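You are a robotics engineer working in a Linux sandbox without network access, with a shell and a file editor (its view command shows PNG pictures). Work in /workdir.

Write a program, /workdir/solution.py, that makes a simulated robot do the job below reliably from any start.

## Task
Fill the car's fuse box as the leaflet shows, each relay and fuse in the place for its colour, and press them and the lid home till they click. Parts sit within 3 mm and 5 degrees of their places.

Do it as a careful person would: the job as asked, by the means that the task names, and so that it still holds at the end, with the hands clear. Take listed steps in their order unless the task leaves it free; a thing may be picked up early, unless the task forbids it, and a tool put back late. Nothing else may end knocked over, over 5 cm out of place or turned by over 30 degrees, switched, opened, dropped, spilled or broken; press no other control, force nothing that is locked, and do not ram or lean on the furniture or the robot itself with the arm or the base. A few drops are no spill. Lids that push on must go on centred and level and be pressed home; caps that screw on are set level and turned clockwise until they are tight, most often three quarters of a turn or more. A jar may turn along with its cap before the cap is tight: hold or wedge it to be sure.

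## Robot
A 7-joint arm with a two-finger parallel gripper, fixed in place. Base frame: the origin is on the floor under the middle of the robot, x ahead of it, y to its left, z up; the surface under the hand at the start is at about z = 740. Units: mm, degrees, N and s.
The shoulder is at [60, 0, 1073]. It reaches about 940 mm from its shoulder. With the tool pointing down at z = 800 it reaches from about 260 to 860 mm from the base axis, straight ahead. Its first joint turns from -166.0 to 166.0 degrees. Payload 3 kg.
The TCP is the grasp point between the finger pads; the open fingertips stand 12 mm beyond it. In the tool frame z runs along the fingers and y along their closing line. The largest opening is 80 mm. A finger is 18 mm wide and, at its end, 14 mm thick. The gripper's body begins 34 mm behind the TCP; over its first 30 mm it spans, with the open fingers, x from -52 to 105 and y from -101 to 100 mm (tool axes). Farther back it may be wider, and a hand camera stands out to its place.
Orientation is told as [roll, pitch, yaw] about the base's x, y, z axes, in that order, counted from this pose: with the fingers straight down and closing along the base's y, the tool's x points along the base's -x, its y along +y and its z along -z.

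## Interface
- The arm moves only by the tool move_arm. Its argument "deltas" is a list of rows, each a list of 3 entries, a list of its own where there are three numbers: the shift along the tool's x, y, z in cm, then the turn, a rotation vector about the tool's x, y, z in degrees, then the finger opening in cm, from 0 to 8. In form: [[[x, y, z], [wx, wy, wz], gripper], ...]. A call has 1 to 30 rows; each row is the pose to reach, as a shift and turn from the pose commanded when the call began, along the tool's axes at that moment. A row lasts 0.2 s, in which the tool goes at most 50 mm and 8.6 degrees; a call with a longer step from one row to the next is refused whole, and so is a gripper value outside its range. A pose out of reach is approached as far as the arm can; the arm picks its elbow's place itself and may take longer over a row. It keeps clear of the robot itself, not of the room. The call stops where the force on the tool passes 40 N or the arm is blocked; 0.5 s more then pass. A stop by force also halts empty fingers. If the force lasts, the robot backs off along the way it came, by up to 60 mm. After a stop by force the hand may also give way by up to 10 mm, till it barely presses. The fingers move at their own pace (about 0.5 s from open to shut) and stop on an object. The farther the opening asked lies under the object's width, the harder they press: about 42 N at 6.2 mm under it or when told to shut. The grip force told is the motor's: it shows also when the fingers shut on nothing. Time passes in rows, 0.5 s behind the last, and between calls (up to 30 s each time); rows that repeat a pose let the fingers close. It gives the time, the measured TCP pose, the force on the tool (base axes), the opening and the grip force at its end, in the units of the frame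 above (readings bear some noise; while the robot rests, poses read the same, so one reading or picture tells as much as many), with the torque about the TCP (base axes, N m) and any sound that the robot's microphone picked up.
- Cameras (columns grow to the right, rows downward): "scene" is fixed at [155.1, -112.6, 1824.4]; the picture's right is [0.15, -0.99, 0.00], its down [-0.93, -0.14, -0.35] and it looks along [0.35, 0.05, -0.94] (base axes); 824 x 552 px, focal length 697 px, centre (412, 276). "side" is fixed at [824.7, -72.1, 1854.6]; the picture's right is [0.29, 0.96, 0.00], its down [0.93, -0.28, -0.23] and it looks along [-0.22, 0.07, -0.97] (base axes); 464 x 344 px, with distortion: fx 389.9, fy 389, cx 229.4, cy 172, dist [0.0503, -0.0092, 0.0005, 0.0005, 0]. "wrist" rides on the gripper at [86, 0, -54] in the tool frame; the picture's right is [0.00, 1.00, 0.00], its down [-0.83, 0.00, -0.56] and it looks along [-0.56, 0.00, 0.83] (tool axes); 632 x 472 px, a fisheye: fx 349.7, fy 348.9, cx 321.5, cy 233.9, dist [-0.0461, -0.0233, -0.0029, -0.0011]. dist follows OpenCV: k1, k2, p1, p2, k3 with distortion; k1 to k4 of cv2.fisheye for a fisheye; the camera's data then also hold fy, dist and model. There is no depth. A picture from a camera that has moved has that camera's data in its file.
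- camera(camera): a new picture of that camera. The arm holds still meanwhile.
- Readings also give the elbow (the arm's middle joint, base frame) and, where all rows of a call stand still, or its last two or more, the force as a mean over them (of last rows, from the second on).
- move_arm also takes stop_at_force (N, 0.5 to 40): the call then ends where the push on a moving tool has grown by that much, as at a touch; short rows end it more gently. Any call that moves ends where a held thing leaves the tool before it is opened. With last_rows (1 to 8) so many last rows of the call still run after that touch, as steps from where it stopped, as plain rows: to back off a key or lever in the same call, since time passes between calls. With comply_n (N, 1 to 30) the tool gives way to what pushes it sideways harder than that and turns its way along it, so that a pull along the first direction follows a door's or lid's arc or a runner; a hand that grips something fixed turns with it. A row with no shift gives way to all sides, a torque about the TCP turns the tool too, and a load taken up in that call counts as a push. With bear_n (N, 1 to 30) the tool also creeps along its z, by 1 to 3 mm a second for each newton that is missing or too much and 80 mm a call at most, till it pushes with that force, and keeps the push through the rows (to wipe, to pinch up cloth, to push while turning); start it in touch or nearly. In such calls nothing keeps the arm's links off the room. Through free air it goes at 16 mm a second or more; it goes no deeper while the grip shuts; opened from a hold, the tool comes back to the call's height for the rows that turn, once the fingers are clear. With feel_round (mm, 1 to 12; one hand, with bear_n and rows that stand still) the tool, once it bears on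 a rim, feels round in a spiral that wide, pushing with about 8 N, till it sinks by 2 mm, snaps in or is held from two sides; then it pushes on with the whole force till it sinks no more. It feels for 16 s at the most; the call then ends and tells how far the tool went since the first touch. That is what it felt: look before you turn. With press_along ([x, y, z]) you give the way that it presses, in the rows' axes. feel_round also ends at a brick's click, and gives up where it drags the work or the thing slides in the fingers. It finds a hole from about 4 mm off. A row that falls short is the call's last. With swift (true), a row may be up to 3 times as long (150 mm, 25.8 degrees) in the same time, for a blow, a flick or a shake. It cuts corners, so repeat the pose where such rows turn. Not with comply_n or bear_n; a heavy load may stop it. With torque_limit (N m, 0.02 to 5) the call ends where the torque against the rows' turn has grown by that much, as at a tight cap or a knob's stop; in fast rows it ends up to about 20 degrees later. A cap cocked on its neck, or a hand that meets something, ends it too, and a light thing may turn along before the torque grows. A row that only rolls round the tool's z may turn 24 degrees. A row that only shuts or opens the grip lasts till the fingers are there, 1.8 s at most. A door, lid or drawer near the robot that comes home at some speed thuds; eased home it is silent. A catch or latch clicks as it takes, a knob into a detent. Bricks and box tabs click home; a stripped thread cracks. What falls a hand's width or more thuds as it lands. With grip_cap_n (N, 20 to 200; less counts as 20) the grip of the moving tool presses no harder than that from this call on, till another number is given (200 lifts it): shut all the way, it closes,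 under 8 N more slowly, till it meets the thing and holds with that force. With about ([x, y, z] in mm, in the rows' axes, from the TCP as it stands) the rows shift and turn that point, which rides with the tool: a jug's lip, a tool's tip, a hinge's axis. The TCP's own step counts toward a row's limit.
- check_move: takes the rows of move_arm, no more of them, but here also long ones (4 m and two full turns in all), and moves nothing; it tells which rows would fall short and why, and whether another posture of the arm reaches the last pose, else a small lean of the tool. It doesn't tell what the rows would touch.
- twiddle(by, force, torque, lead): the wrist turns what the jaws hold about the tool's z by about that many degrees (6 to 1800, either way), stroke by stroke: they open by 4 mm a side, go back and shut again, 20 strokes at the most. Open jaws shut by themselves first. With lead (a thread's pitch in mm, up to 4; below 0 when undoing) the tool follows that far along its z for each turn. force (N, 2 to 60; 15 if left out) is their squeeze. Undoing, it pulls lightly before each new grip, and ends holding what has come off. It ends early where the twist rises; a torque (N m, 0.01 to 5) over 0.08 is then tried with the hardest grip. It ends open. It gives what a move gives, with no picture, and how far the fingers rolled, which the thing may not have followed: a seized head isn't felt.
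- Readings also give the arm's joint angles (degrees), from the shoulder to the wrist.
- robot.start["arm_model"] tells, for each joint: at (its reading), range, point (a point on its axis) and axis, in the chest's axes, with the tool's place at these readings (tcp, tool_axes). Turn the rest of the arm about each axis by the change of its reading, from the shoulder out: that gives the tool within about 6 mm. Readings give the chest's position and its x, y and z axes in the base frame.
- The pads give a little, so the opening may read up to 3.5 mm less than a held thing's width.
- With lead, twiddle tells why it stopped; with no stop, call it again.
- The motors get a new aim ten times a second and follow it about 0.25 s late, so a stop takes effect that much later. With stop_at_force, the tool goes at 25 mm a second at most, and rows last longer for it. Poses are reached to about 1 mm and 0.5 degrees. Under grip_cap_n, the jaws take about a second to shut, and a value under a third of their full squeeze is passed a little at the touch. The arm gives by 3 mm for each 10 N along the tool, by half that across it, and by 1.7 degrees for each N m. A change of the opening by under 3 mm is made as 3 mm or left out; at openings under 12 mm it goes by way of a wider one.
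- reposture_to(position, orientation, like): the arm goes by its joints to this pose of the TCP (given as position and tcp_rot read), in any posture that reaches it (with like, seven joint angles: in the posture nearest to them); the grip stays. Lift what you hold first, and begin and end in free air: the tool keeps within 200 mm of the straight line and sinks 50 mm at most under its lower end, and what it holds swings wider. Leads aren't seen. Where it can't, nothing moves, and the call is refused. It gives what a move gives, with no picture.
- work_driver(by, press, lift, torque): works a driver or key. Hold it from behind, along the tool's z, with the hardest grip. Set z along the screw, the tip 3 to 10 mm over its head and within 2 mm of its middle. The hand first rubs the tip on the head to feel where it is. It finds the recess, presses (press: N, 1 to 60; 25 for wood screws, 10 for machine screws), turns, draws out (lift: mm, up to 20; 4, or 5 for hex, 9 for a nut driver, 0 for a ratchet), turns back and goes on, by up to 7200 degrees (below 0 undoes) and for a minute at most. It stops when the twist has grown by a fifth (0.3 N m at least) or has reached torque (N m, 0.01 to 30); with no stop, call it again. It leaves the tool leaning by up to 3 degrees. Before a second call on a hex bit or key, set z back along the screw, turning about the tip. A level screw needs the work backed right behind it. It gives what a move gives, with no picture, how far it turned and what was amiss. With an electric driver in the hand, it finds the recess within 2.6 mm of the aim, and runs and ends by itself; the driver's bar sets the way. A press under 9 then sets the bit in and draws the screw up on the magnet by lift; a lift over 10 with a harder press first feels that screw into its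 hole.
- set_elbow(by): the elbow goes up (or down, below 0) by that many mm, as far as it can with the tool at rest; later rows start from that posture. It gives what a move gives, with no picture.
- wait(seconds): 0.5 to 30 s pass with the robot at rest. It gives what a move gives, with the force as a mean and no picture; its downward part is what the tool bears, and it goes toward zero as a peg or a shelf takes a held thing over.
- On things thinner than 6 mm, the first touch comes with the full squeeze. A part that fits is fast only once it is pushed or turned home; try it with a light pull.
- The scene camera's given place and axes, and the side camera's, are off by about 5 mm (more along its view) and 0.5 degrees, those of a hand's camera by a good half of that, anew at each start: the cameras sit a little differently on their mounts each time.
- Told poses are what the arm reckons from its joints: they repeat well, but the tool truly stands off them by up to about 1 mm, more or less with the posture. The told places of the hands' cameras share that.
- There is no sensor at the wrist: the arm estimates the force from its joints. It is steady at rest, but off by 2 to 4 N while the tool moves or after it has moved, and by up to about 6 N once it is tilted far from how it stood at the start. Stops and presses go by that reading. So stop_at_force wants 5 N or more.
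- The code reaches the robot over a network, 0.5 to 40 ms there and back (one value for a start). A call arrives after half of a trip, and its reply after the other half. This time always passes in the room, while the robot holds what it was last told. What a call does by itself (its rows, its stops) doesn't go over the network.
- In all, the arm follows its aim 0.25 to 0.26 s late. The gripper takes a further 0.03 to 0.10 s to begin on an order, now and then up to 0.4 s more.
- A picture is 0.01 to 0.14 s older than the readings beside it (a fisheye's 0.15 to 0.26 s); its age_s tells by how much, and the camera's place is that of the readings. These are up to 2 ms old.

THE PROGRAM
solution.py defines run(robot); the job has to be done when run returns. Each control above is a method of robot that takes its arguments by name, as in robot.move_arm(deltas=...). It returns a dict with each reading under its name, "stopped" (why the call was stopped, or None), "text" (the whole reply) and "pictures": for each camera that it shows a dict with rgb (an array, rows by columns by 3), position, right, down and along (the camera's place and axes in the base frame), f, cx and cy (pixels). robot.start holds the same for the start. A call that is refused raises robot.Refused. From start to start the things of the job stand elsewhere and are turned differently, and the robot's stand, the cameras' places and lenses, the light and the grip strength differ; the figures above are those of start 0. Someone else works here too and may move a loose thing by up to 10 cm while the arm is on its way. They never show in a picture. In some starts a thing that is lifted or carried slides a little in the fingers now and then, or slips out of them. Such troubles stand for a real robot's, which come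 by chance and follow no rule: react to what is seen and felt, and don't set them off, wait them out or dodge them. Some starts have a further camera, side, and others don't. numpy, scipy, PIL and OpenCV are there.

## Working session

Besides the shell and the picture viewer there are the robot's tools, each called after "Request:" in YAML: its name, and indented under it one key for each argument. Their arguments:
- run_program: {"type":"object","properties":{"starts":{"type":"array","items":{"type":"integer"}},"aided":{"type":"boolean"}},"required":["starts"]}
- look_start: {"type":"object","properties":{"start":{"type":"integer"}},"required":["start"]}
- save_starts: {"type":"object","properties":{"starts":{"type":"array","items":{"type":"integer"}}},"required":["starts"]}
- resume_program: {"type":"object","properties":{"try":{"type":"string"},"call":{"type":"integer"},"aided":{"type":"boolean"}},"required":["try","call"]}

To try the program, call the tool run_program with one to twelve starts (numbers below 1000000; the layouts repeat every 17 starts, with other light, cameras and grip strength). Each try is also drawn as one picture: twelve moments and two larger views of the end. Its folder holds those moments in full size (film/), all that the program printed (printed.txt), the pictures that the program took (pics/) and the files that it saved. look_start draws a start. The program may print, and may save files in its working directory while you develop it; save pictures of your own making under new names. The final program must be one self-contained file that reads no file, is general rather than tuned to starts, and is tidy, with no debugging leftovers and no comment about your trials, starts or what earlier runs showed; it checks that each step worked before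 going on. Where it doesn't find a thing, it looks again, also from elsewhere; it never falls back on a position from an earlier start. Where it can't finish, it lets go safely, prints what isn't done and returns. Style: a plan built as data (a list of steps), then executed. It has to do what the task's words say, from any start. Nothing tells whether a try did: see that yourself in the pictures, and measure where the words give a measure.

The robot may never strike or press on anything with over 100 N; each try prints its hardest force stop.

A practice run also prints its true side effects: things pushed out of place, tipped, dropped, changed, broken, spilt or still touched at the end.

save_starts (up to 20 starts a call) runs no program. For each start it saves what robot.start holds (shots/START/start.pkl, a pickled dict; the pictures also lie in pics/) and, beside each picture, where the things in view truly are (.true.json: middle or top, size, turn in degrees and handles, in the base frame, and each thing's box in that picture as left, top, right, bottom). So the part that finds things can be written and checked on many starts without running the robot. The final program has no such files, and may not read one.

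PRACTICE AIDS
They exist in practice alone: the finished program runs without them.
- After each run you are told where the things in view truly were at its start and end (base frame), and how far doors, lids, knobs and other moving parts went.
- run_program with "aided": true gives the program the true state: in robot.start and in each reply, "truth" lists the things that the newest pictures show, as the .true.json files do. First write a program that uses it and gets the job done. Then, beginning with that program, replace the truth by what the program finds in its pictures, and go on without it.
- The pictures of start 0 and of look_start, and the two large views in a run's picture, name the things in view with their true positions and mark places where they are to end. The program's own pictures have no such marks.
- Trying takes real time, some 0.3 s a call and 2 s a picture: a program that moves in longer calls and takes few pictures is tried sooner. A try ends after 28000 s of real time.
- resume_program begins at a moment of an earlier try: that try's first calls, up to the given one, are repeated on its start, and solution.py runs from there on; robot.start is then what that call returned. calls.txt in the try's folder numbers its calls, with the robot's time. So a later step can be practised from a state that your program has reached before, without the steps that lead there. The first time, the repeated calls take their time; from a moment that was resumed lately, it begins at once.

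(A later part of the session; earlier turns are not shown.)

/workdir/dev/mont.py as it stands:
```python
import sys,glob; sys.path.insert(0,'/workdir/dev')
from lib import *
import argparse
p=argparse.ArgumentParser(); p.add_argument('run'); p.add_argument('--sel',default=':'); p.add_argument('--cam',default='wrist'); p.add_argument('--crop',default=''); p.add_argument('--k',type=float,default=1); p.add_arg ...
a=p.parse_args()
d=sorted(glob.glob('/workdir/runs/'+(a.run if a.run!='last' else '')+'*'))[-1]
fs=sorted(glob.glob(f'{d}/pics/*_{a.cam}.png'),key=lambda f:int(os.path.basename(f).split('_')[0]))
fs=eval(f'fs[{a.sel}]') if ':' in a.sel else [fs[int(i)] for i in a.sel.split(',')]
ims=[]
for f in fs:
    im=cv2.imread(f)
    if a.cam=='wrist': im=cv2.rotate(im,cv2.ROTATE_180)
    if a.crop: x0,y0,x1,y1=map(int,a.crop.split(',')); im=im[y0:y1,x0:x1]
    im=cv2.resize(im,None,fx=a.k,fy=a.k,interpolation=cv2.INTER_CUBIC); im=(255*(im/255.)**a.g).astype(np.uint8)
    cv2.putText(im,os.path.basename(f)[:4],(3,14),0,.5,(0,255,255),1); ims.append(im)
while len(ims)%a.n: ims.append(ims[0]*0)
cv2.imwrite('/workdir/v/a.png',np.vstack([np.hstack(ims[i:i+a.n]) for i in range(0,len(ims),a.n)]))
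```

Request:
run_program:
  starts: [0]
  aided: true

```text
start 0: the program ran to its end; ended at 81 s after 69 calls; force stops 0; side effects: fb lid is still touched; picture: runs/011_start0/film.png
truly, at the start (base frame, mm): fuse box middle [605.0, 20.0, 765.0], turned -90.0 degrees; blue fuse middle [695.0, 279.0, 748.0], turned -3.0 degrees; orange fuse middle [456.0, 261.0, 744.0], turned -33.0 degrees; yellow fuse middle [645.0, 220.0, 767.0], turned -90.0 degrees; green fuse middle [524.0, 241.0, 744.0], turned -141.0 degrees; yellow fuse middle [585.0, 300.0, 767.0], turned -90.0 degrees; red fuse middle [645.0, 340.0, 767.0], turned -90.0 degrees; green fuse middle [695.0, 383.0, 744.0], turned 170.0 degrees; orange fuse middle [459.0, 173.0, 744.0], turned 27.0 degrees; white relay middle [489.0, -332.0, 750.0], turned -16.0 degrees; black relay middle [555.0, -165.0, 768.0], turned -90.0 degrees; blue relay middle [733.0, -133.0, 756.0], turned 68.0 degrees; black relay middle [498.0, -380.0, 750.0], turned 162.0 degrees; green relay middle [555.0, -265.0, 768.0], turned -90.0 degrees; clear lid middle [713.0, -335.0, 777.0], turned -127.0 degrees; fuse stand middle [615.0, 280.0, 751.0], turned -90.0 degrees
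truly, at the end (base frame, mm): fuse box middle [603.0, 22.0, 765.0], turned -90.0 degrees; blue fuse middle [695.0, 279.0, 748.0], turned -3.0 degrees; orange fuse middle [456.0, 261.0, 744.0], turned -33.0 degrees; yellow fuse middle [645.0, 220.0, 767.0], turned -90.0 degrees; green fuse middle [524.0, 241.0, 744.0], turned -141.0 degrees; yellow fuse middle [585.0, 300.0, 767.0], turned -90.0 degrees; red fuse middle [645.0, 340.0, 767.0], turned -90.0 degrees; green fuse middle [695.0, 383.0, 744.0], turned 170.0 degrees; orange fuse middle [459.0, 173.0, 744.0], turned 27.0 degrees; white relay middle [489.0, -332.0, 750.0], turned -16.0 degrees; black relay middle [554.0, -164.0, 768.0], turned -90.0 degrees; blue relay middle [733.0, -133.0, 756.0], turned 67.0 degrees; black relay middle [498.0, -380.0, 750.0], turned 162.0 degrees; green relay middle [634.0, -47.0, 792.0], turned -90.0 degrees; clear lid middle [603.0, 22.0, 804.0], turned -90.0 degrees; fuse box leaflet middle [881.0, 18.0, 873.0], turned -94.0 degrees
nc [635.6, -47.6, 811.1] [-0.9, -0.1, 90.0] F [3.2, 3.0, 18.4] w 27.0  | ([636.0, -48.0, 792.0], -90.0, 1, [774.0, 811.0]) 
unload [635.7, -47.6, 811.1] [-0.7, -0.1, 90.0] F [0.6, 3.0, 18.8] w 27.0  | ([637.0, -48.0, 792.0], -90.0, 1, [774.0, 811.0]) 
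free [633.5, -47.1, 871.2] [0.0, 0.1, 89.9] F [-0.2, 0.6, 0.5] w 34.0  | ([637.0, -48.0, 792.0], -90.0, 1, [774.0, 811.0]) 
down [396.9, -120.0, 806.6] [0.9, 0.1, 89.9] F [0.0, 1.6, 1.2] w 39.6  | ([398.0, -119.0, 772.0], -90.0, 0, [740.0, 805.0]) 
grip [397.9, -118.4, 801.8] [0.9, 0.0, 89.9] F [0.1, 1.1, 0.7] w 13.6  | ([398.0, -118.0, 773.0], -90.0, 0, [740.0, 805.0]) 
over [604.9, 21.2, 861.7] [0.9, 0.1, 89.9] F [0.4, -0.9, -0.8] w 13.6  | ([605.0, 22.0, 833.0], -90.0, 0, [800.0, 865.0]) 
touch [605.0, 20.2, 834.5] [0.8, 0.2, 89.9] F [0.1, -0.8, 1.5] w 13.6  | ([605.0, 21.0, 805.0], -90.0, 0, [772.0, 839.0]) STOP stopped in row 16: the force on the tool
z1 [604.6, 20.3, 834.4] [0.6, 0.2, 89.9] F [1.5, -3.7, 2.7] w 13.6  | ([605.0, 21.0, 805.0], -90.0, 0, [772.0, 838.0]) 
z2 [604.5, 20.2, 834.1] [0.5, 0.0, 89.9] F [1.0, -4.3, 7.2] w 13.6  | ([605.0, 21.0, 805.0], -90.0, 0, [772.0, 838.0]) 
z3 [604.7, 20.1, 834.0] [0.5, 0.0, 89.9] F [-0.7, -4.7, 11.7] w 13.6  | ([605.0, 21.0, 805.0], -90.0, 0, [772.0, 837.0]) 
z4 [604.6, 20.1, 833.6] [0.5, 0.0, 89.9] F [0.5, -4.3, 15.8] w 13.6  | ([605.0, 21.0, 805.0], -90.0, 0, [772.0, 837.0]) 
z5 [604.6, 19.4, 832.7] [0.3, 0.0, 89.9] F [2.7, -5.1, 17.8] w 13.6 snap | ([605.0, 20.0, 804.0], -90.0, 0, [771.0, 836.0]) 
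z6 [604.6, 19.4, 832.7] [0.2, 0.0, 89.9] F [1.1, -5.7, 22.1] w 13.6  | ([605.0, 20.0, 804.0], -90.0, 0, [771.0, 836.0]) 
z7 [604.6, 19.4, 832.7] [0.2, 0.0, 89.9] F [-0.6, -6.1, 25.4] w 13.6  | ([605.0, 20.0, 804.0], -90.0, 0, [771.0, 836.0]) 
z8 [604.6, 19.5, 832.6] [0.1, 0.0, 89.9] F [0.4, -6.4, 30.6] w 13.6  | ([605.0, 20.0, 804.0], -90.0, 0, [771.0, 836.0]) 
up0 [604.6, 19.5, 832.6] [0.4, 0.2, 89.9] F [0.5, -4.2, 0.7] w 13.6  | ([605.0, 20.0, 804.0], -90.0, 0, [771.0, 836.0]) 
up1 [604.6, 19.5, 832.6] [0.6, 0.2, 89.9] F [3.0, -4.3, -4.7] w 13.6  | ([605.0, 20.0, 804.0], -90.0, 0, [771.0, 836.0]) 
up2 [604.5, 19.5, 832.7] [0.7, 0.2, 89.9] F [4.2, -3.7, -7.8] w 13.6  | ([605.0, 20.0, 804.0], -90.0, 0, [771.0, 836.0]) 
up3 [604.2, 19.8, 832.7] [0.8, 0.2, 89.8] F [5.6, -4.3, -13.4] w 13.6  | ([604.0, 20.0, 804.0], -90.0, 0, [771.0, 836.0]) 
up4 [602.8, 20.9, 832.6] [0.9, 0.2, 89.7] F [2.5, -1.9, -17.9] w 13.6  | ([603.0, 22.0, 804.0], -90.0, 0, [771.0, 836.0])
```

```bash
cd /workdir; head -22 $(ls -d runs/* | tail -1)/printed.txt; python3 dev/mont.py last --sel=-5: --k .6 --n 5
```

```text
up [554.4, -265.1, 860.3] [0.1, 0.1, 90.0] F [0.3, 0.7, 0.6] w 27.0  | ([555.0, -266.0, 842.0], -90.0, 0, [823.0, 860.0]) 
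over [636.2, -47.2, 831.7] [-0.2, -0.1, 90.0] F [0.7, 1.2, 0.3] w 27.0  | ([637.0, -48.0, 813.0], -90.0, 0, [794.0, 832.0]) 
z824.0 [636.3, -47.8, 823.5] [-0.2, -0.1, 89.9] F [0.7, 1.0, 0.7] w 27.0  | ([637.0, -48.0, 805.0], -90.0, 0, [786.0, 824.0]) 
z822.5 [636.4, -47.7, 822.4] [-0.2, -0.1, 89.9] F [0.4, 1.0, 0.6] w 27.0  | ([637.0, -48.0, 804.0], -90.0, 0, [785.0, 822.0]) 
z821.0 [636.1, -47.6, 820.9] [-0.2, -0.1, 90.0] F [0.5, 1.0, 1.1] w 27.0  | ([637.0, -48.0, 802.0], -90.0, 0, [784.0, 821.0]) 
z819.5 [636.3, -47.8, 820.4] [-0.2, -0.1, 90.0] F [0.5, 0.9, 2.5] w 27.0  | ([637.0, -48.0, 802.0], -90.0, 0, [783.0, 820.0]) 
z818.0 [636.4, -47.7, 819.5] [-0.2, -0.1, 90.0] F [0.6, 1.0, 3.8] w 27.0  | ([637.0, -48.0, 801.0], -90.0, 0, [782.0, 820.0]) 
z816.5 [636.8, -47.6, 818.4] [-0.2, 0.0, 90.0] F [0.0, 0.6, 5.7] w 27.0  | ([637.0, -48.0, 800.0], -90.0, 1, [781.0, 819.0]) 
z815.0 [636.3, -47.7, 817.6] [-0.3, 0.0, 90.0] F [1.4, 0.7, 5.7] w 27.0  | ([637.0, -48.0, 799.0], -90.0, 1, [780.0, 818.0]) 
z813.5 [636.5, -47.6, 816.6] [-0.3, 0.0, 90.0] F [1.0, 0.9, 7.9] w 27.0  | ([637.0, -48.0, 798.0], -90.0, 1, [780.0, 817.0]) 
z812.0 [636.5, -47.6, 816.1] [-0.3, -0.1, 90.0] F [0.1, 1.1, 10.3] w 27.0  | ([637.0, -48.0, 798.0], -90.0, 1, [779.0, 816.0]) 
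z810.5 [636.3, -47.8, 815.8] [-0.5, -0.1, 90.0] F [1.1, 1.3, 12.1] w 27.0  | ([637.0, -48.0, 797.0], -90.0, 1, [779.0, 816.0]) 
z809.0 [636.3, -47.8, 815.3] [-0.5, -0.1, 90.0] F [0.3, 1.9, 14.1] w 27.0  | ([637.0, -48.0, 797.0], -90.0, 1, [778.0, 815.0]) 
z807.5 [636.0, -47.5, 812.9] [-0.6, -0.1, 90.0] F [0.3, 1.7, 12.3] w 27.0  | ([637.0, -48.0, 794.0], -90.0, 1, [776.0, 813.0]) 
z806.0 [635.9, -47.6, 811.9] [-0.7, -0.1, 90.0] F [2.2, 2.6, 12.0] w 27.0 snap | ([637.0, -48.0, 793.0], -90.0, 1, [774.0, 812.0]) 
z804.5 [635.7, -47.6, 811.3] [-0.7, -0.1, 90.0] F [2.4, 2.5, 13.2] w 27.0  | ([636.0, -48.0, 793.0], -90.0, 1, [774.0, 811.0]) 
z803.0 [635.7, -47.6, 811.1] [-0.7, -0.1, 90.0] F [1.2, 2.8, 16.8] w 27.0  | ([637.0, -48.0, 792.0], -90.0, 1, [774.0, 811.0]) 
z801.5 [635.6, -47.6, 811.1] [-0.8, -0.1, 90.0] F [3.2, 3.1, 18.4] w 27.0  | ([636.0, -48.0, 792.0], -90.0, 1, [774.0, 811.0]) 
sync [635.6, -47.6, 811.1] [-0.9, -0.1, 90.0] F [3.2, 3.0, 18.4] w 27.0  | ([636.0, -48.0, 792.0], -90.0, 1, [774.0, 811.0]) 
unload [635.7, -47.6, 811.1] [-0.7, -0.1, 90.0] F [0.6, 3.0, 18.8] w 27.0  | ([637.0, -48.0, 792.0], -90.0, 1, [774.0, 811.0]) 
free [633.5, -47.1, 871.2] [0.0, 0.1, 89.9] F [-0.2, 0.6, 0.5] w 34.0  | ([637.0, -48.0, 792.0], -90.0, 1, [774.0, 811.0]) 
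down [396.9, -120.0, 806.6] [0.9, 0.1, 89.9] F [0.0, 1.6, 1.2] w 39.6  | ([398.0, -119.0, 772.0], -90.0, 0, [740.0, 805.0]) 
```

View /workdir/v/a.png

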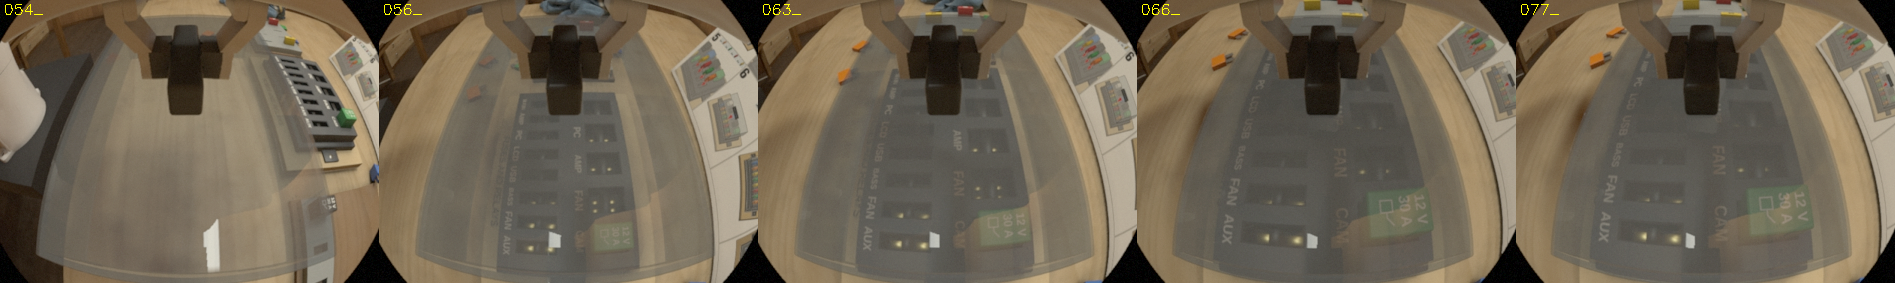

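```bash
cd /workdir; ls; ls dev runs shots shots/0 shots/0/pics v; cat dev/lib.py; cat dev/mont.py
```

```text
dev
pics
runs
shots
solution.py
start0
v
dev:
__pycache__
lib.py
mont.py

runs:
002_start3
003_start0
004_start0
005_start0
006_start0
007_start0
008_start0
009_start0
010_start0
011_start0

shots:
0
1
10
11
12
13
14
15
16
2
3
4
5
6
7
8
9

shots/0:
pics
start.pkl

shots/0/pics:
000_scene.json
000_scene.png
000_scene.true.json
000_side.json
000_side.png
000_side.true.json
000_wrist.json
000_wrist.png
000_wrist.true.json

v:
a.png
all_truth.txt
m0.png
m12.png
m4.png
m8.png
import numpy as np, cv2, pickle, os, sys, time, json
from scipy.spatial.transform import Rotation as Rot
np.set_printoptions(precision=2,suppress=True,linewidth=170)
R0=np.diag([-1.,1,-1])
def rot_of(rpy): return Rot.from_euler('xyz',rpy,degrees=True).as_matrix()@R0
def Rz(a): return Rot.from_euler('z',a,degrees=True).as_matrix()
def Ry(a): return Rot.from_euler('y',a,degrees=True).as_matrix()
def Rx(a): return Rot.from_euler('x',a,degrees=True).as_matrix()
def tilt(a,yaw=0): return Rz(yaw)@Ry(a)@R0
def project(c,P):
    P=np.asarray(P,float); M=np.array([c['right'],c['down'],c['along']]); q=(P-np.array(c['position']))@M.T
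    m=c.get('model'); fy=c.get('fy',c['f'])
    if m=='fisheye':
        r=np.hypot(q[...,0],q[...,1])+1e-9; th=np.arctan2(r,q[...,2]); k=c['dist']; t2=th*th
        d=th*(1+t2*(k[0]+t2*(k[1]+t2*(k[2]+t2*k[3])))); x=q[...,0]/r*d; y=q[...,1]/r*d
    else:
        x=q[...,0]/q[...,2]; y=q[...,1]/q[...,2]
        if m:
            k=c['dist']; r2=x*x+y*y; s=1+r2*(k[0]+r2*(k[1]+r2*k[4])); x,y=x*s+2*k[2]*x*y+k[3]*(r2+2*x*x),y*s+k[2]*(r2+2*y*y)+2*k[3]*x*y
    return np.stack([c['f']*x+c['cx'],fy*y+c['cy']],-1)
def ortho(c,o,u,v,w,h,res):
    a=(np.arange(int(w/res))+.5)*res-w/2; b=(np.arange(int(h/res))+.5)*res-h/2
    P=np.array(o,float)+a[None,:,None]*np.array(u,float)+b[:,None,None]*np.array(v,float)
    uv=project(c,P).astype(np.float32)
    return cv2.remap(c['rgb'],uv[...,0],uv[...,1],cv2.INTER_CUBIC)
def loadpic(path):
    c=json.load(open(path.replace('.png','.json'))); c['rgb']=cv2.imread(path)[...,::-1].copy(); return c
def save(p,im,gamma=1):
    if gamma!=1: im=(255*(im/255.)**gamma).astype(np.uint8)
    cv2.imwrite(p,np.ascontiguousarray(im[...,::-1]) if im.ndim==3 else im)
class A:
    def __init__(s,r):
        s.r=r; s.p=np.array(r.start['position']); s.R=rot_of(r.start['tcp_rot']); s.g=r.start['grip_width']/10 if r.start['grasp_force']<5 else 0; s.g=min(8,s.g); s.n=0; s.o=r.start; s.verbose=True
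    def go(s,p=None,R=None,g=None,step=40,rstep=8,hold=0,tag='',**kw):
        p=s.p if p is None else np.array(p,float); R=s.R if R is None else R; g=s.g if g is None else g
        d=s.R.T@(p-s.p); w=Rot.from_matrix(s.R.T@R).as_rotvec(degrees=True)
        n=int(max(1,np.ceil(np.linalg.norm(d)/step),np.ceil(np.linalg.norm(w)/rstep)))
        if n+hold>30:
            s.go(s.p+(p-s.p)/2,s.R@Rot.from_rotvec(w/2,degrees=True).as_matrix(),g,step,rstep,**kw)
            if s.o['stopped']: return s.o
            return s.go(p,R,g,step,rstep,hold,tag,**kw)
        rows=[[list(d*(i/n)/10),list(w*i/n),g] for i in range(1,n+1)]; rows+=[rows[-1]]*hold
        o=s.r.move_arm(deltas=rows,**kw); s.p=p; s.R=R; s.g=g; s.o=o
        if o['stopped']: s.p=np.array(o['position']); s.R=rot_of(o['tcp_rot'])
        if s.verbose or tag or (o['stopped'] and 'stop_at_force' not in kw): s.show(tag)
        return o
    def show(s,tag=''):
        o=s.o
        ex=[l for l in o['text'].split('\n') if not l.startswith(('t:','position','tcp_rot','wrist_','grip_w','grasp_f','joint','elbow','chest','stops so','mean f'))]; ex=[l[:75] for l in ex]
        print(tag,'t',o['t'],o['position'],o['tcp_rot'],'F',o['wrist_force'],'T',o['wrist_torque'],'w',o['grip_width'],o['grasp_force'],ex or '')
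    def cam(s,name='wrist',tag=None):
        o=s.r.camera(camera=name); o['arm']=s.o
        pickle.dump(o,open(f'c{tag or s.n}.pkl','wb')); s.n+=1; s.c=o
        return o
    def truth(s,name,near=None,o=None):
        T=[t for t in (o or s.o).get('truth',[]) if name in t['name']]
        if not T: return None
        t=min(T,key=lambda t:np.linalg.norm(np.array(t['centre'])-(s.p if near is None else near)))
        return t
    def pt(s,name,tag=''):
        t=s.truth(name)
        print('   ',tag,t and (t['name'],t['centre'],'yaw',t['yaw'],'tilt',t['tilt'],t['foot_top_z']))
        return t
def brief(a,tag,nm):
    o=a.o; t=a.truth(nm)
    print(tag,o['position'],o['tcp_rot'],'F',o['wrist_force'],'w',o['grip_width'],o.get('heard',''),'|',t and (t['centre'],t['yaw'],t['tilt'],t['foot_top_z']),('STOP '+o['stopped'][:40]) if o['stopped'] else '')
def sync(a,o):
    a.o=o; a.p=np.array(o['position']); a.R=rot_of(o['tcp_rot'])
def rows(a,pts,**kw):
    r=[[list(a.R.T@(np.array(p)-a.p)/10),[0,0,0],a.g] for p in pts]
    o=a.r.move_arm(deltas=r,**kw); a.o=o; a.p=np.array(pts[-1],float)
    if o['stopped']: sync(a,o)
    return o
def servo(a,p,tol=.3):
    p=np.array(p,float); a.go(p,step=5)
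    for i in range(4):
        e=p-np.array(a.o['position'])
        if np.abs(e[:2]).max()<tol: break
        a.go(a.p+e*.8)
import sys,glob; sys.path.insert(0,'/workdir/dev')
from lib import *
import argparse
p=argparse.ArgumentParser(); p.add_argument('run'); p.add_argument('--sel',default=':'); p.add_argument('--cam',default='wrist'); p.add_argument('--crop',default=''); p.add_argument('--k',type=float,default=1); p.add_argument('--n',type=int,default=3); p.add_argument('--g',type=float,default=.7)
a=p.parse_args()
d=sorted(glob.glob('/workdir/runs/'+(a.run if a.run!='last' else '')+'*'))[-1]
fs=sorted(glob.glob(f'{d}/pics/*_{a.cam}.png'),key=lambda f:int(os.path.basename(f).split('_')[0]))
fs=eval(f'fs[{a.sel}]') if ':' in a.sel else [fs[int(i)] for i in a.sel.split(',')]
ims=[]
for f in fs:
    im=cv2.imread(f)
    if a.cam=='wrist': im=cv2.rotate(im,cv2.ROTATE_180)
    if a.crop: x0,y0,x1,y1=map(int,a.crop.split(',')); im=im[y0:y1,x0:x1]
    im=cv2.resize(im,None,fx=a.k,fy=a.k,interpolation=cv2.INTER_CUBIC); im=(255*(im/255.)**a.g).astype(np.uint8)
    cv2.putText(im,os.path.basename(f)[:4],(3,14),0,.5,(0,255,255),1); ims.append(im)
while len(ims)%a.n: ims.append(ims[0]*0)
cv2.imwrite('/workdir/v/a.png',np.vstack([np.hstack(ims[i:i+a.n]) for i in range(0,len(ims),a.n)]))
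```

```bash
cd /workdir; head -c 9000 v/all_truth.txt; echo; cat solution.py
```

```text
--- 0 [415.0, 250.9, 1030.8] [0.0, 0.1, 0.0] [-0.1, -0.1, 1072.9] [('scene', (552, 824, 3), 697.4), ('wrist', (472, 632, 3), 349.7), ('side', (344, 464, 3), 389.9)]
   black relay [498.0, -380.0, 750.0] [20.0, 28.0, 37.0] 162.0 90 [740.0, 760.0]
   black relay [555.0, -165.0, 768.0] [20.0, 28.0, 37.0] -90.0 0 [750.0, 787.0]
   blue fuse [695.0, 279.0, 748.0] [9.0, 29.0, 34.0] -3.0 90 [740.0, 757.0]
   blue relay [733.0, -133.0, 756.0] [20.0, 28.0, 37.0] 68.0 110 [740.0, 771.0]
   clear lid [713.0, -335.0, 777.0] [191.0, 117.0, 65.0] -127.0 5 [740.0, 815.0]
   fuse box [605.0, 20.0, 765.0] [250.0, 165.0, 50.0] -90.0 0 [740.0, 790.0]
   fuse stand [615.0, 280.0, 751.0] [180.0, 130.0, 23.0] -90.0 0 [740.0, 763.0]
   green fuse [524.0, 241.0, 744.0] [9.0, 29.0, 34.0] -141.0 90 [740.0, 749.0]
   green fuse [695.0, 383.0, 744.0] [9.0, 29.0, 34.0] 170.0 90 [740.0, 749.0]
   green relay [555.0, -265.0, 768.0] [20.0, 28.0, 37.0] -90.0 0 [750.0, 787.0]
   orange fuse [456.0, 261.0, 744.0] [9.0, 29.0, 34.0] -33.0 90 [740.0, 749.0]
   orange fuse [459.0, 173.0, 744.0] [9.0, 29.0, 34.0] 27.0 90 [740.0, 749.0]
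   red fuse [645.0, 340.0, 767.0] [9.0, 29.0, 34.0] -90.0 0 [750.0, 785.0]
   white relay [489.0, -332.0, 750.0] [20.0, 28.0, 37.0] -16.0 90 [740.0, 760.0]
   yellow fuse [585.0, 300.0, 767.0] [9.0, 29.0, 34.0] -90.0 0 [750.0, 785.0]
   yellow fuse [645.0, 220.0, 767.0] [9.0, 29.0, 34.0] -90.0 0 [750.0, 785.0]
--- 1 [374.0, 416.7, 1050.5] [0.0, 0.0, 0.1] [0.0, -0.2, 1072.9] [('scene', (552, 824, 3), 654.1), ('wrist', (472, 632, 3), 349.7), ('side', (344, 464, 3), 400.7)]
   black relay [564.0, 232.0, 750.0] [20.0, 28.0, 37.0] 94.0 90 [740.0, 760.0]
   black relay [674.0, 93.0, 750.0] [20.0, 28.0, 37.0] 99.0 90 [740.0, 760.0]
   blue fuse [285.0, 506.0, 744.0] [9.0, 29.0, 34.0] -170.0 90 [740.0, 749.0]
   blue relay [683.0, 345.0, 758.0] [20.0, 28.0, 37.0] 136.0 90 [748.0, 768.0]
   clear lid [843.0, 243.0, 780.0] [191.0, 117.0, 65.0] -150.0 0 [748.0, 813.0]
   fuse box [491.0, 397.0, 765.0] [250.0, 165.0, 50.0] 26.0 0 [740.0, 790.0]
   fuse stand [343.0, 598.0, 751.0] [180.0, 130.0, 23.0] -45.0 0 [740.0, 763.0]
   green fuse [279.0, 619.0, 767.0] [9.0, 29.0, 34.0] -45.0 0 [750.0, 785.0]
   green fuse [411.0, 651.0, 744.0] [9.0, 29.0, 34.0] -177.0 90 [740.0, 749.0]
   green relay [688.0, 175.0, 768.0] [20.0, 28.0, 37.0] -44.0 0 [750.0, 787.0]
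   orange fuse [215.0, 630.0, 744.0] [9.0, 29.0, 34.0] -145.0 90 [740.0, 749.0]
   orange fuse [364.0, 534.0, 767.0] [9.0, 29.0, 34.0] -45.0 0 [750.0, 785.0]
   red fuse [473.0, 567.0, 744.0] [9.0, 29.0, 34.0] -29.0 90 [740.0, 749.0]
   white relay [734.0, 26.0, 750.0] [20.0, 28.0, 37.0] -26.0 90 [740.0, 760.0]
   yellow fuse [364.0, 708.0, 744.0] [9.0, 29.0, 34.0] 115.0 90 [740.0, 749.0]
   yellow fuse [370.0, 479.0, 747.0] [9.0, 29.0, 34.0] -65.0 98 [740.0, 754.0]
--- 2 [487.5, 62.3, 1030.3] [0.0, 0.0, 0.0] [-0.1, 0.1, 1072.9] [('scene', (552, 824, 3), 693.8), ('wrist', (472, 632, 3), 349.7), ('side', (344, 464, 3), 403.6)]
   black relay [594.0, 236.0, 750.0] [20.0, 28.0, 37.0] 135.0 90 [740.0, 760.0]
   black relay [761.0, 50.0, 750.0] [20.0, 28.0, 37.0] 108.0 90 [740.0, 760.0]
   blue fuse [395.0, 679.0, 767.0] [9.0, 29.0, 34.0] -46.0 0 [750.0, 785.0]
   blue relay [698.0, 234.0, 768.0] [20.0, 28.0, 37.0] -48.0 0 [750.0, 787.0]
   clear lid [817.0, 275.0, 780.0] [191.0, 117.0, 65.0] -48.0 0 [748.0, 813.0]
   fuse box [578.0, 398.0, 765.0] [250.0, 165.0, 50.0] 41.0 0 [740.0, 790.0]
   green fuse [324.0, 666.0, 767.0] [9.0, 29.0, 34.0] -46.0 0 [750.0, 785.0]
   green fuse [423.0, 650.0, 767.0] [9.0, 29.0, 34.0] -46.0 0 [750.0, 785.0]
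   green relay [732.0, 197.0, 768.0] [20.0, 28.0, 37.0] -48.0 0 [750.0, 787.0]
   orange fuse [380.0, 608.0, 767.0] [9.0, 29.0, 34.0] -46.0 0 [750.0, 785.0]
   orange fuse [481.0, 659.0, 747.0] [9.0, 29.0, 34.0] 44.0 98 [740.0, 754.0]
   red fuse [421.0, 725.0, 747.0] [9.0, 29.0, 34.0] 8.0 99 [740.0, 754.0]
   relay stand [787.0, 248.0, 750.0] [245.0, 210.0, 21.0] -48.0 0 [740.0, 761.0]
   white relay [695.0, 109.0, 750.0] [20.0, 28.0, 37.0] -78.0 90 [740.0, 760.0]
   yellow fuse [338.0, 741.0, 748.0] [9.0, 29.0, 34.0] 132.0 90 [740.0, 757.0]
   yellow fuse [451.0, 621.0, 767.0] [9.0, 29.0, 34.0] -46.0 0 [750.0, 785.0]
--- 3 [490.5, 238.4, 1014.2] [0.0, 0.0, 0.0] [0.0, -0.2, 1073.0] [('scene', (552, 824, 3), 728.7), ('wrist', (472, 632, 3), 349.7), ('side', (344, 464, 3), 443.7)]
   black relay [469.0, -498.0, 750.0] [20.0, 28.0, 37.0] 165.0 90 [740.0, 760.0]
   black relay [546.0, -276.0, 750.0] [20.0, 28.0, 37.0] -5.0 90 [740.0, 760.0]
   blue fuse [533.0, 223.0, 744.0] [9.0, 29.0, 34.0] -81.0 90 [740.0, 749.0]
   blue relay [663.0, -283.0, 756.0] [20.0, 28.0, 37.0] 90.0 100 [740.0, 771.0]
   clear lid [691.0, -479.0, 780.0] [191.0, 117.0, 65.0] -122.0 0 [748.0, 813.0]
   fuse box [605.0, -130.0, 765.0] [250.0, 165.0, 50.0] -90.0 0 [740.0, 790.0]
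   fuse stand [615.0, 130.0, 751.0] [180.0, 130.0, 23.0] -90.0 0 [740.0, 763.0]
   green fuse [602.0, 242.0, 744.0] [9.0, 29.0, 34.0] -41.0 90 [740.0, 749.0]
   green fuse [699.0, 46.0, 744.0] [9.0, 29.0, 34.0] -113.0 90 [740.0, 749.0]
   green relay [555.0, -415.0, 768.0] [20.0, 28.0, 37.0] -90.0 0 [750.0, 787.0]
   orange fuse [532.0, 130.0, 744.0] [9.0, 29.0, 34.0] -112.0 90 [740.0, 749.0]
   orange fuse [638.0, 24.0, 744.0] [9.0, 29.0, 34.0] 80.0 90 [740.0, 749.0]
   red fuse [645.0, 190.0, 767.0] [9.0, 29.0, 34.0] -90.0 0 [750.0, 785.0]
   white relay [555.0, -465.0, 768.0] [20.0, 28.0, 37.0] -90.0 0 [750.0, 787.0]
   yellow fuse [585.0, 150.0, 767.0] [9.0, 29.0, 34.0] -90.0 0 [750.0, 785.0]
   yellow fuse [645.0, 70.0, 767.0] [9.0, 29.0, 34.0] -90.0 0 [750.0, 785.0]
--- 4 [140.7, 499.7, 1072.6] [0.0, 0.0, -0.1] [-0.0, -0.1, 1072.9] [('scene', (552, 824, 3), 654.0), ('wrist', (472, 632, 3), 349.7), ('side', (344, 464, 3), 411.5)]
   black relay [555.0, 378.0, 750.0] [20.0, 28.0, 37.0] 29.0 90 [740.0, 760.0]
   black relay [728.0, 151.0, 750.0] [20.0, 28.0, 37.0] 142.0 90 [740.0, 760.0]
   blue fuse [315.0, 739.0, 767.0] [9.0, 29.0, 34.0] -45.0 0 [750.0, 785.0]
   blue relay [647.0, 457.0, 756.0] [20.0, 28.0, 37.0] 135.0 100 [740.0, 772.0]
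   clear lid [812.0, 354.0, 779.0] [191.0, 117.0, 65.0] 160.0 4 [740.0, 819.0]
   fuse box [459.0, 528.0, 765.0] [250.0, 165.0, 50.0] -117.0 0 [740.0, 790.0]
   fuse stand [308.0, 704.0, 751.0] [180.0, 130.0, 23.0] -45.0 0 [740.0, 763.0]
   green fuse [338.0, 611.0, 768.0] [9.0, 29.0, 34.0] -135.0 0 [751.0, 785.0]
   green fuse [376.0, 766.0, 744.0] [9.0, 29.0, 34.0] -176.0 90 [740.0, 749.0]
   green relay [651.0, 276.0, 768.0] [20.0, 28.0, 37.0] -45.0 0 [750.0, 787.0]
   orange fuse [238.0, 661.0, 747.0] [9.0, 29.0, 34.0] -146.0 98 [740.0, 754.0]
   orange fuse [381.0, 634.0, 749.0] [9.0, 29.0, 34.0] -45.0 90 [740.0, 758.0]
   red fuse [197.0, 683.0, 744.0] [9.0, 29.0, 34.0] 19.0 90 [740.0, 749.0]
   white relay [752.0, 238.0, 758.0] [20.0, 28.0, 37.0] -40.0 90 [748.0, 768.0]
   yellow fuse [231.0, 774.0, 749.0] [9.0, 29.0, 34.0] 143.0 90 [740.0, 757.0]
   yellow fuse [406.0, 716.0, 747.0] [9.0, 29.0, 34.0] -141.0 98 [740.0, 754.0]
--- 5 [321.6, 458.6, 1079.9] [0.0, -0.1, 0.0] [-0.0, -0.1, 1073.0] [('scene', (552, 824, 3), 684.1), ('wrist', (472, 632, 3), 349.7), ('side', (344, 464, 3), 381.8)]
   black relay [466.0, 324.0, 750.0] [20.0, 28.0, 37.0] 127.0 90 [740.0, 760.0]
   black relay [605.0, 184.0, 754.0] [20.0, 28.0, 37.0] -135.0 84 [739.0, 769.0]
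   blue fuse [179.0, 791.0, 747.0] [9.0, 29.0, 34.0] 135.0 98 [740.0, 754.0]
   blue relay [542.0, 413.0, 758.0] [20.0, 28.0, 37.0] 128.0 90 [748.0, 768.0]
   clear lid [661.0, 357.0, 780.0] [191.0, 117.0, 65.0] -45.0 0 [748.0, 813.0]
   fuse box [414.0, 513.0, 765.0] [250.0, 165.0, 50.0] -45.0 0 [740.0, 790.0]
   fuse stand [237.0, 704.0, 751.0] [180.0, 130.0, 23.0] -45.0 0 [740.0, 763.0]
   green fuse [201.0, 630.0, 747.0] [9.0, 29.0, 34.0] -137.0 98 [740.0, 754.0]
   green fuse [355.0, 716.0, 744.0] [9.0, 29.0, 34.0] 175.0 90 [740.0, 749.0]
   green relay [580.0, 276.0, 768.0] [20.0, 28.0, 37.0] -45.0 0 [750.0, 787.0]
   orange fuse [103.0, 541.0, 744.0] [9.0, 29.0, 34.0] 113.0 90 [740.0, 749.0]
   orange fuse [315.0, 765.0, 744.0] [9.0, 29.0, 34.0] 52.0 90 [740.0, 749.0]
   red fuse [216.0, 767.0, 767.0] [9.0, 29.0, 34.0] -45.0 0 [750.0, 785.0]
   white relay [722.0, 230.0, 756.0] [20.0, 28.0, 37.0] -56.0 110 [740.0, 771.0]
   yellow fuse [202.0, 697.0, 767.0] [9.0, 29.0, 34.0] -45.0 0 [750.0, 785.0]
   yellow fuse [215.0, 822.0, 751.0] [9.0, 29.0, 34.0] 154.0 114 [740.0, 762.0]
--- 6 [216.7, 498.0, 1068.8] [-0.1, 0.0, 0.1] [-0.1, -0.2, 1072.8] [('scene', (552, 824, 3), 637.3), ('wrist', (472, 632, 3), 349.7), ('side', (344, 464, 3), 460.4)]
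   black relay [633.0, 206.0, 750.0] [20.0, 28.0, 37.0] 133.0 90 [740.0, 760.0]
   black relay [825.0, 36.0, 750.0] [20.0, 28.0, 37.0] 65.0 90 [740.0, 760.0]
   blue fuse [491.0, 532.0, 749.0] [9.0, 29.0, 34.0] -45.0 90 [740.0, 758.0]
   blue relay [738.0, 201.0, 768.0] [20.0, 28.0, 37.0] -47.
import sys; sys.path.insert(0,'/workdir/dev')
from lib import *
def run(robot):
    a=A(robot); a.verbose=False; nm='green relay'
    a.go([555,-265,900],tilt(0,90),g=4); a.go([555,-265,800]); servo(a,[555,-264.5,787]); a.go(g=0,hold=3); a.go([555,-265,860]); brief(a,'up',nm)
    a.go([636,-48,860]); servo(a,[636.3,-47.7,832]); brief(a,'over',nm); c=a.p.copy()
    for k,z in enumerate(np.arange(824,801,-1.5)):
        a.go([c[0]-.27*max(0,816-z),c[1],z],step=4,hold=1); brief(a,f'z{z}',nm)
    sync(a,a.o); a.go(hold=1); a.go(a.p+[0,0,0]); brief(a,'sync',nm)
    a.go([c[0],c[1],a.o['position'][2]],hold=1); brief(a,'unload',nm)
    a.go(g=3.4,hold=1); a.go(a.p+[0,0,70]); brief(a,'free',nm)
    nm='lid'
    a.go([713,-335,900],tilt(0,53),g=4); a.go([711,-334,818],step=15); a.go(g=0,hold=3); a.go([711,-334,900],step=15)
    a.go([400,-120,900],tilt(0,90)); a.go([400,-120,818]); a.go([400,-120,800],step=2,stop_at_force=5); a.go(g=4,hold=2); t=a.truth('lid'); brief(a,'down',nm)
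    a.go([t['centre'][0],t['centre'][1]+.5,802],step=3); a.go(g=0,hold=3); brief(a,'grip',nm); a.go(a.p+[0,0,120]); a.cam()
    a.go([605,20,900]); a.cam(); servo(a,[605,20.5,862]); a.cam(); brief(a,'over',nm); c=a.p.copy()
    a.go([c[0],c[1],820],step=2,stop_at_force=5); brief(a,'touch',nm); a.cam(); z0=a.p[2]
    for k in range(1,9):
        a.go([c[0]-.27*2*k,c[1],z0-2*k],step=1,hold=1); brief(a,f'z{k}',nm)
    a.cam()
    z=a.o['position'][2]
    for k in range(0,5):
        a.go([c[0],c[1],z+2*k],step=2,hold=1); brief(a,f'up{k}',nm)
```

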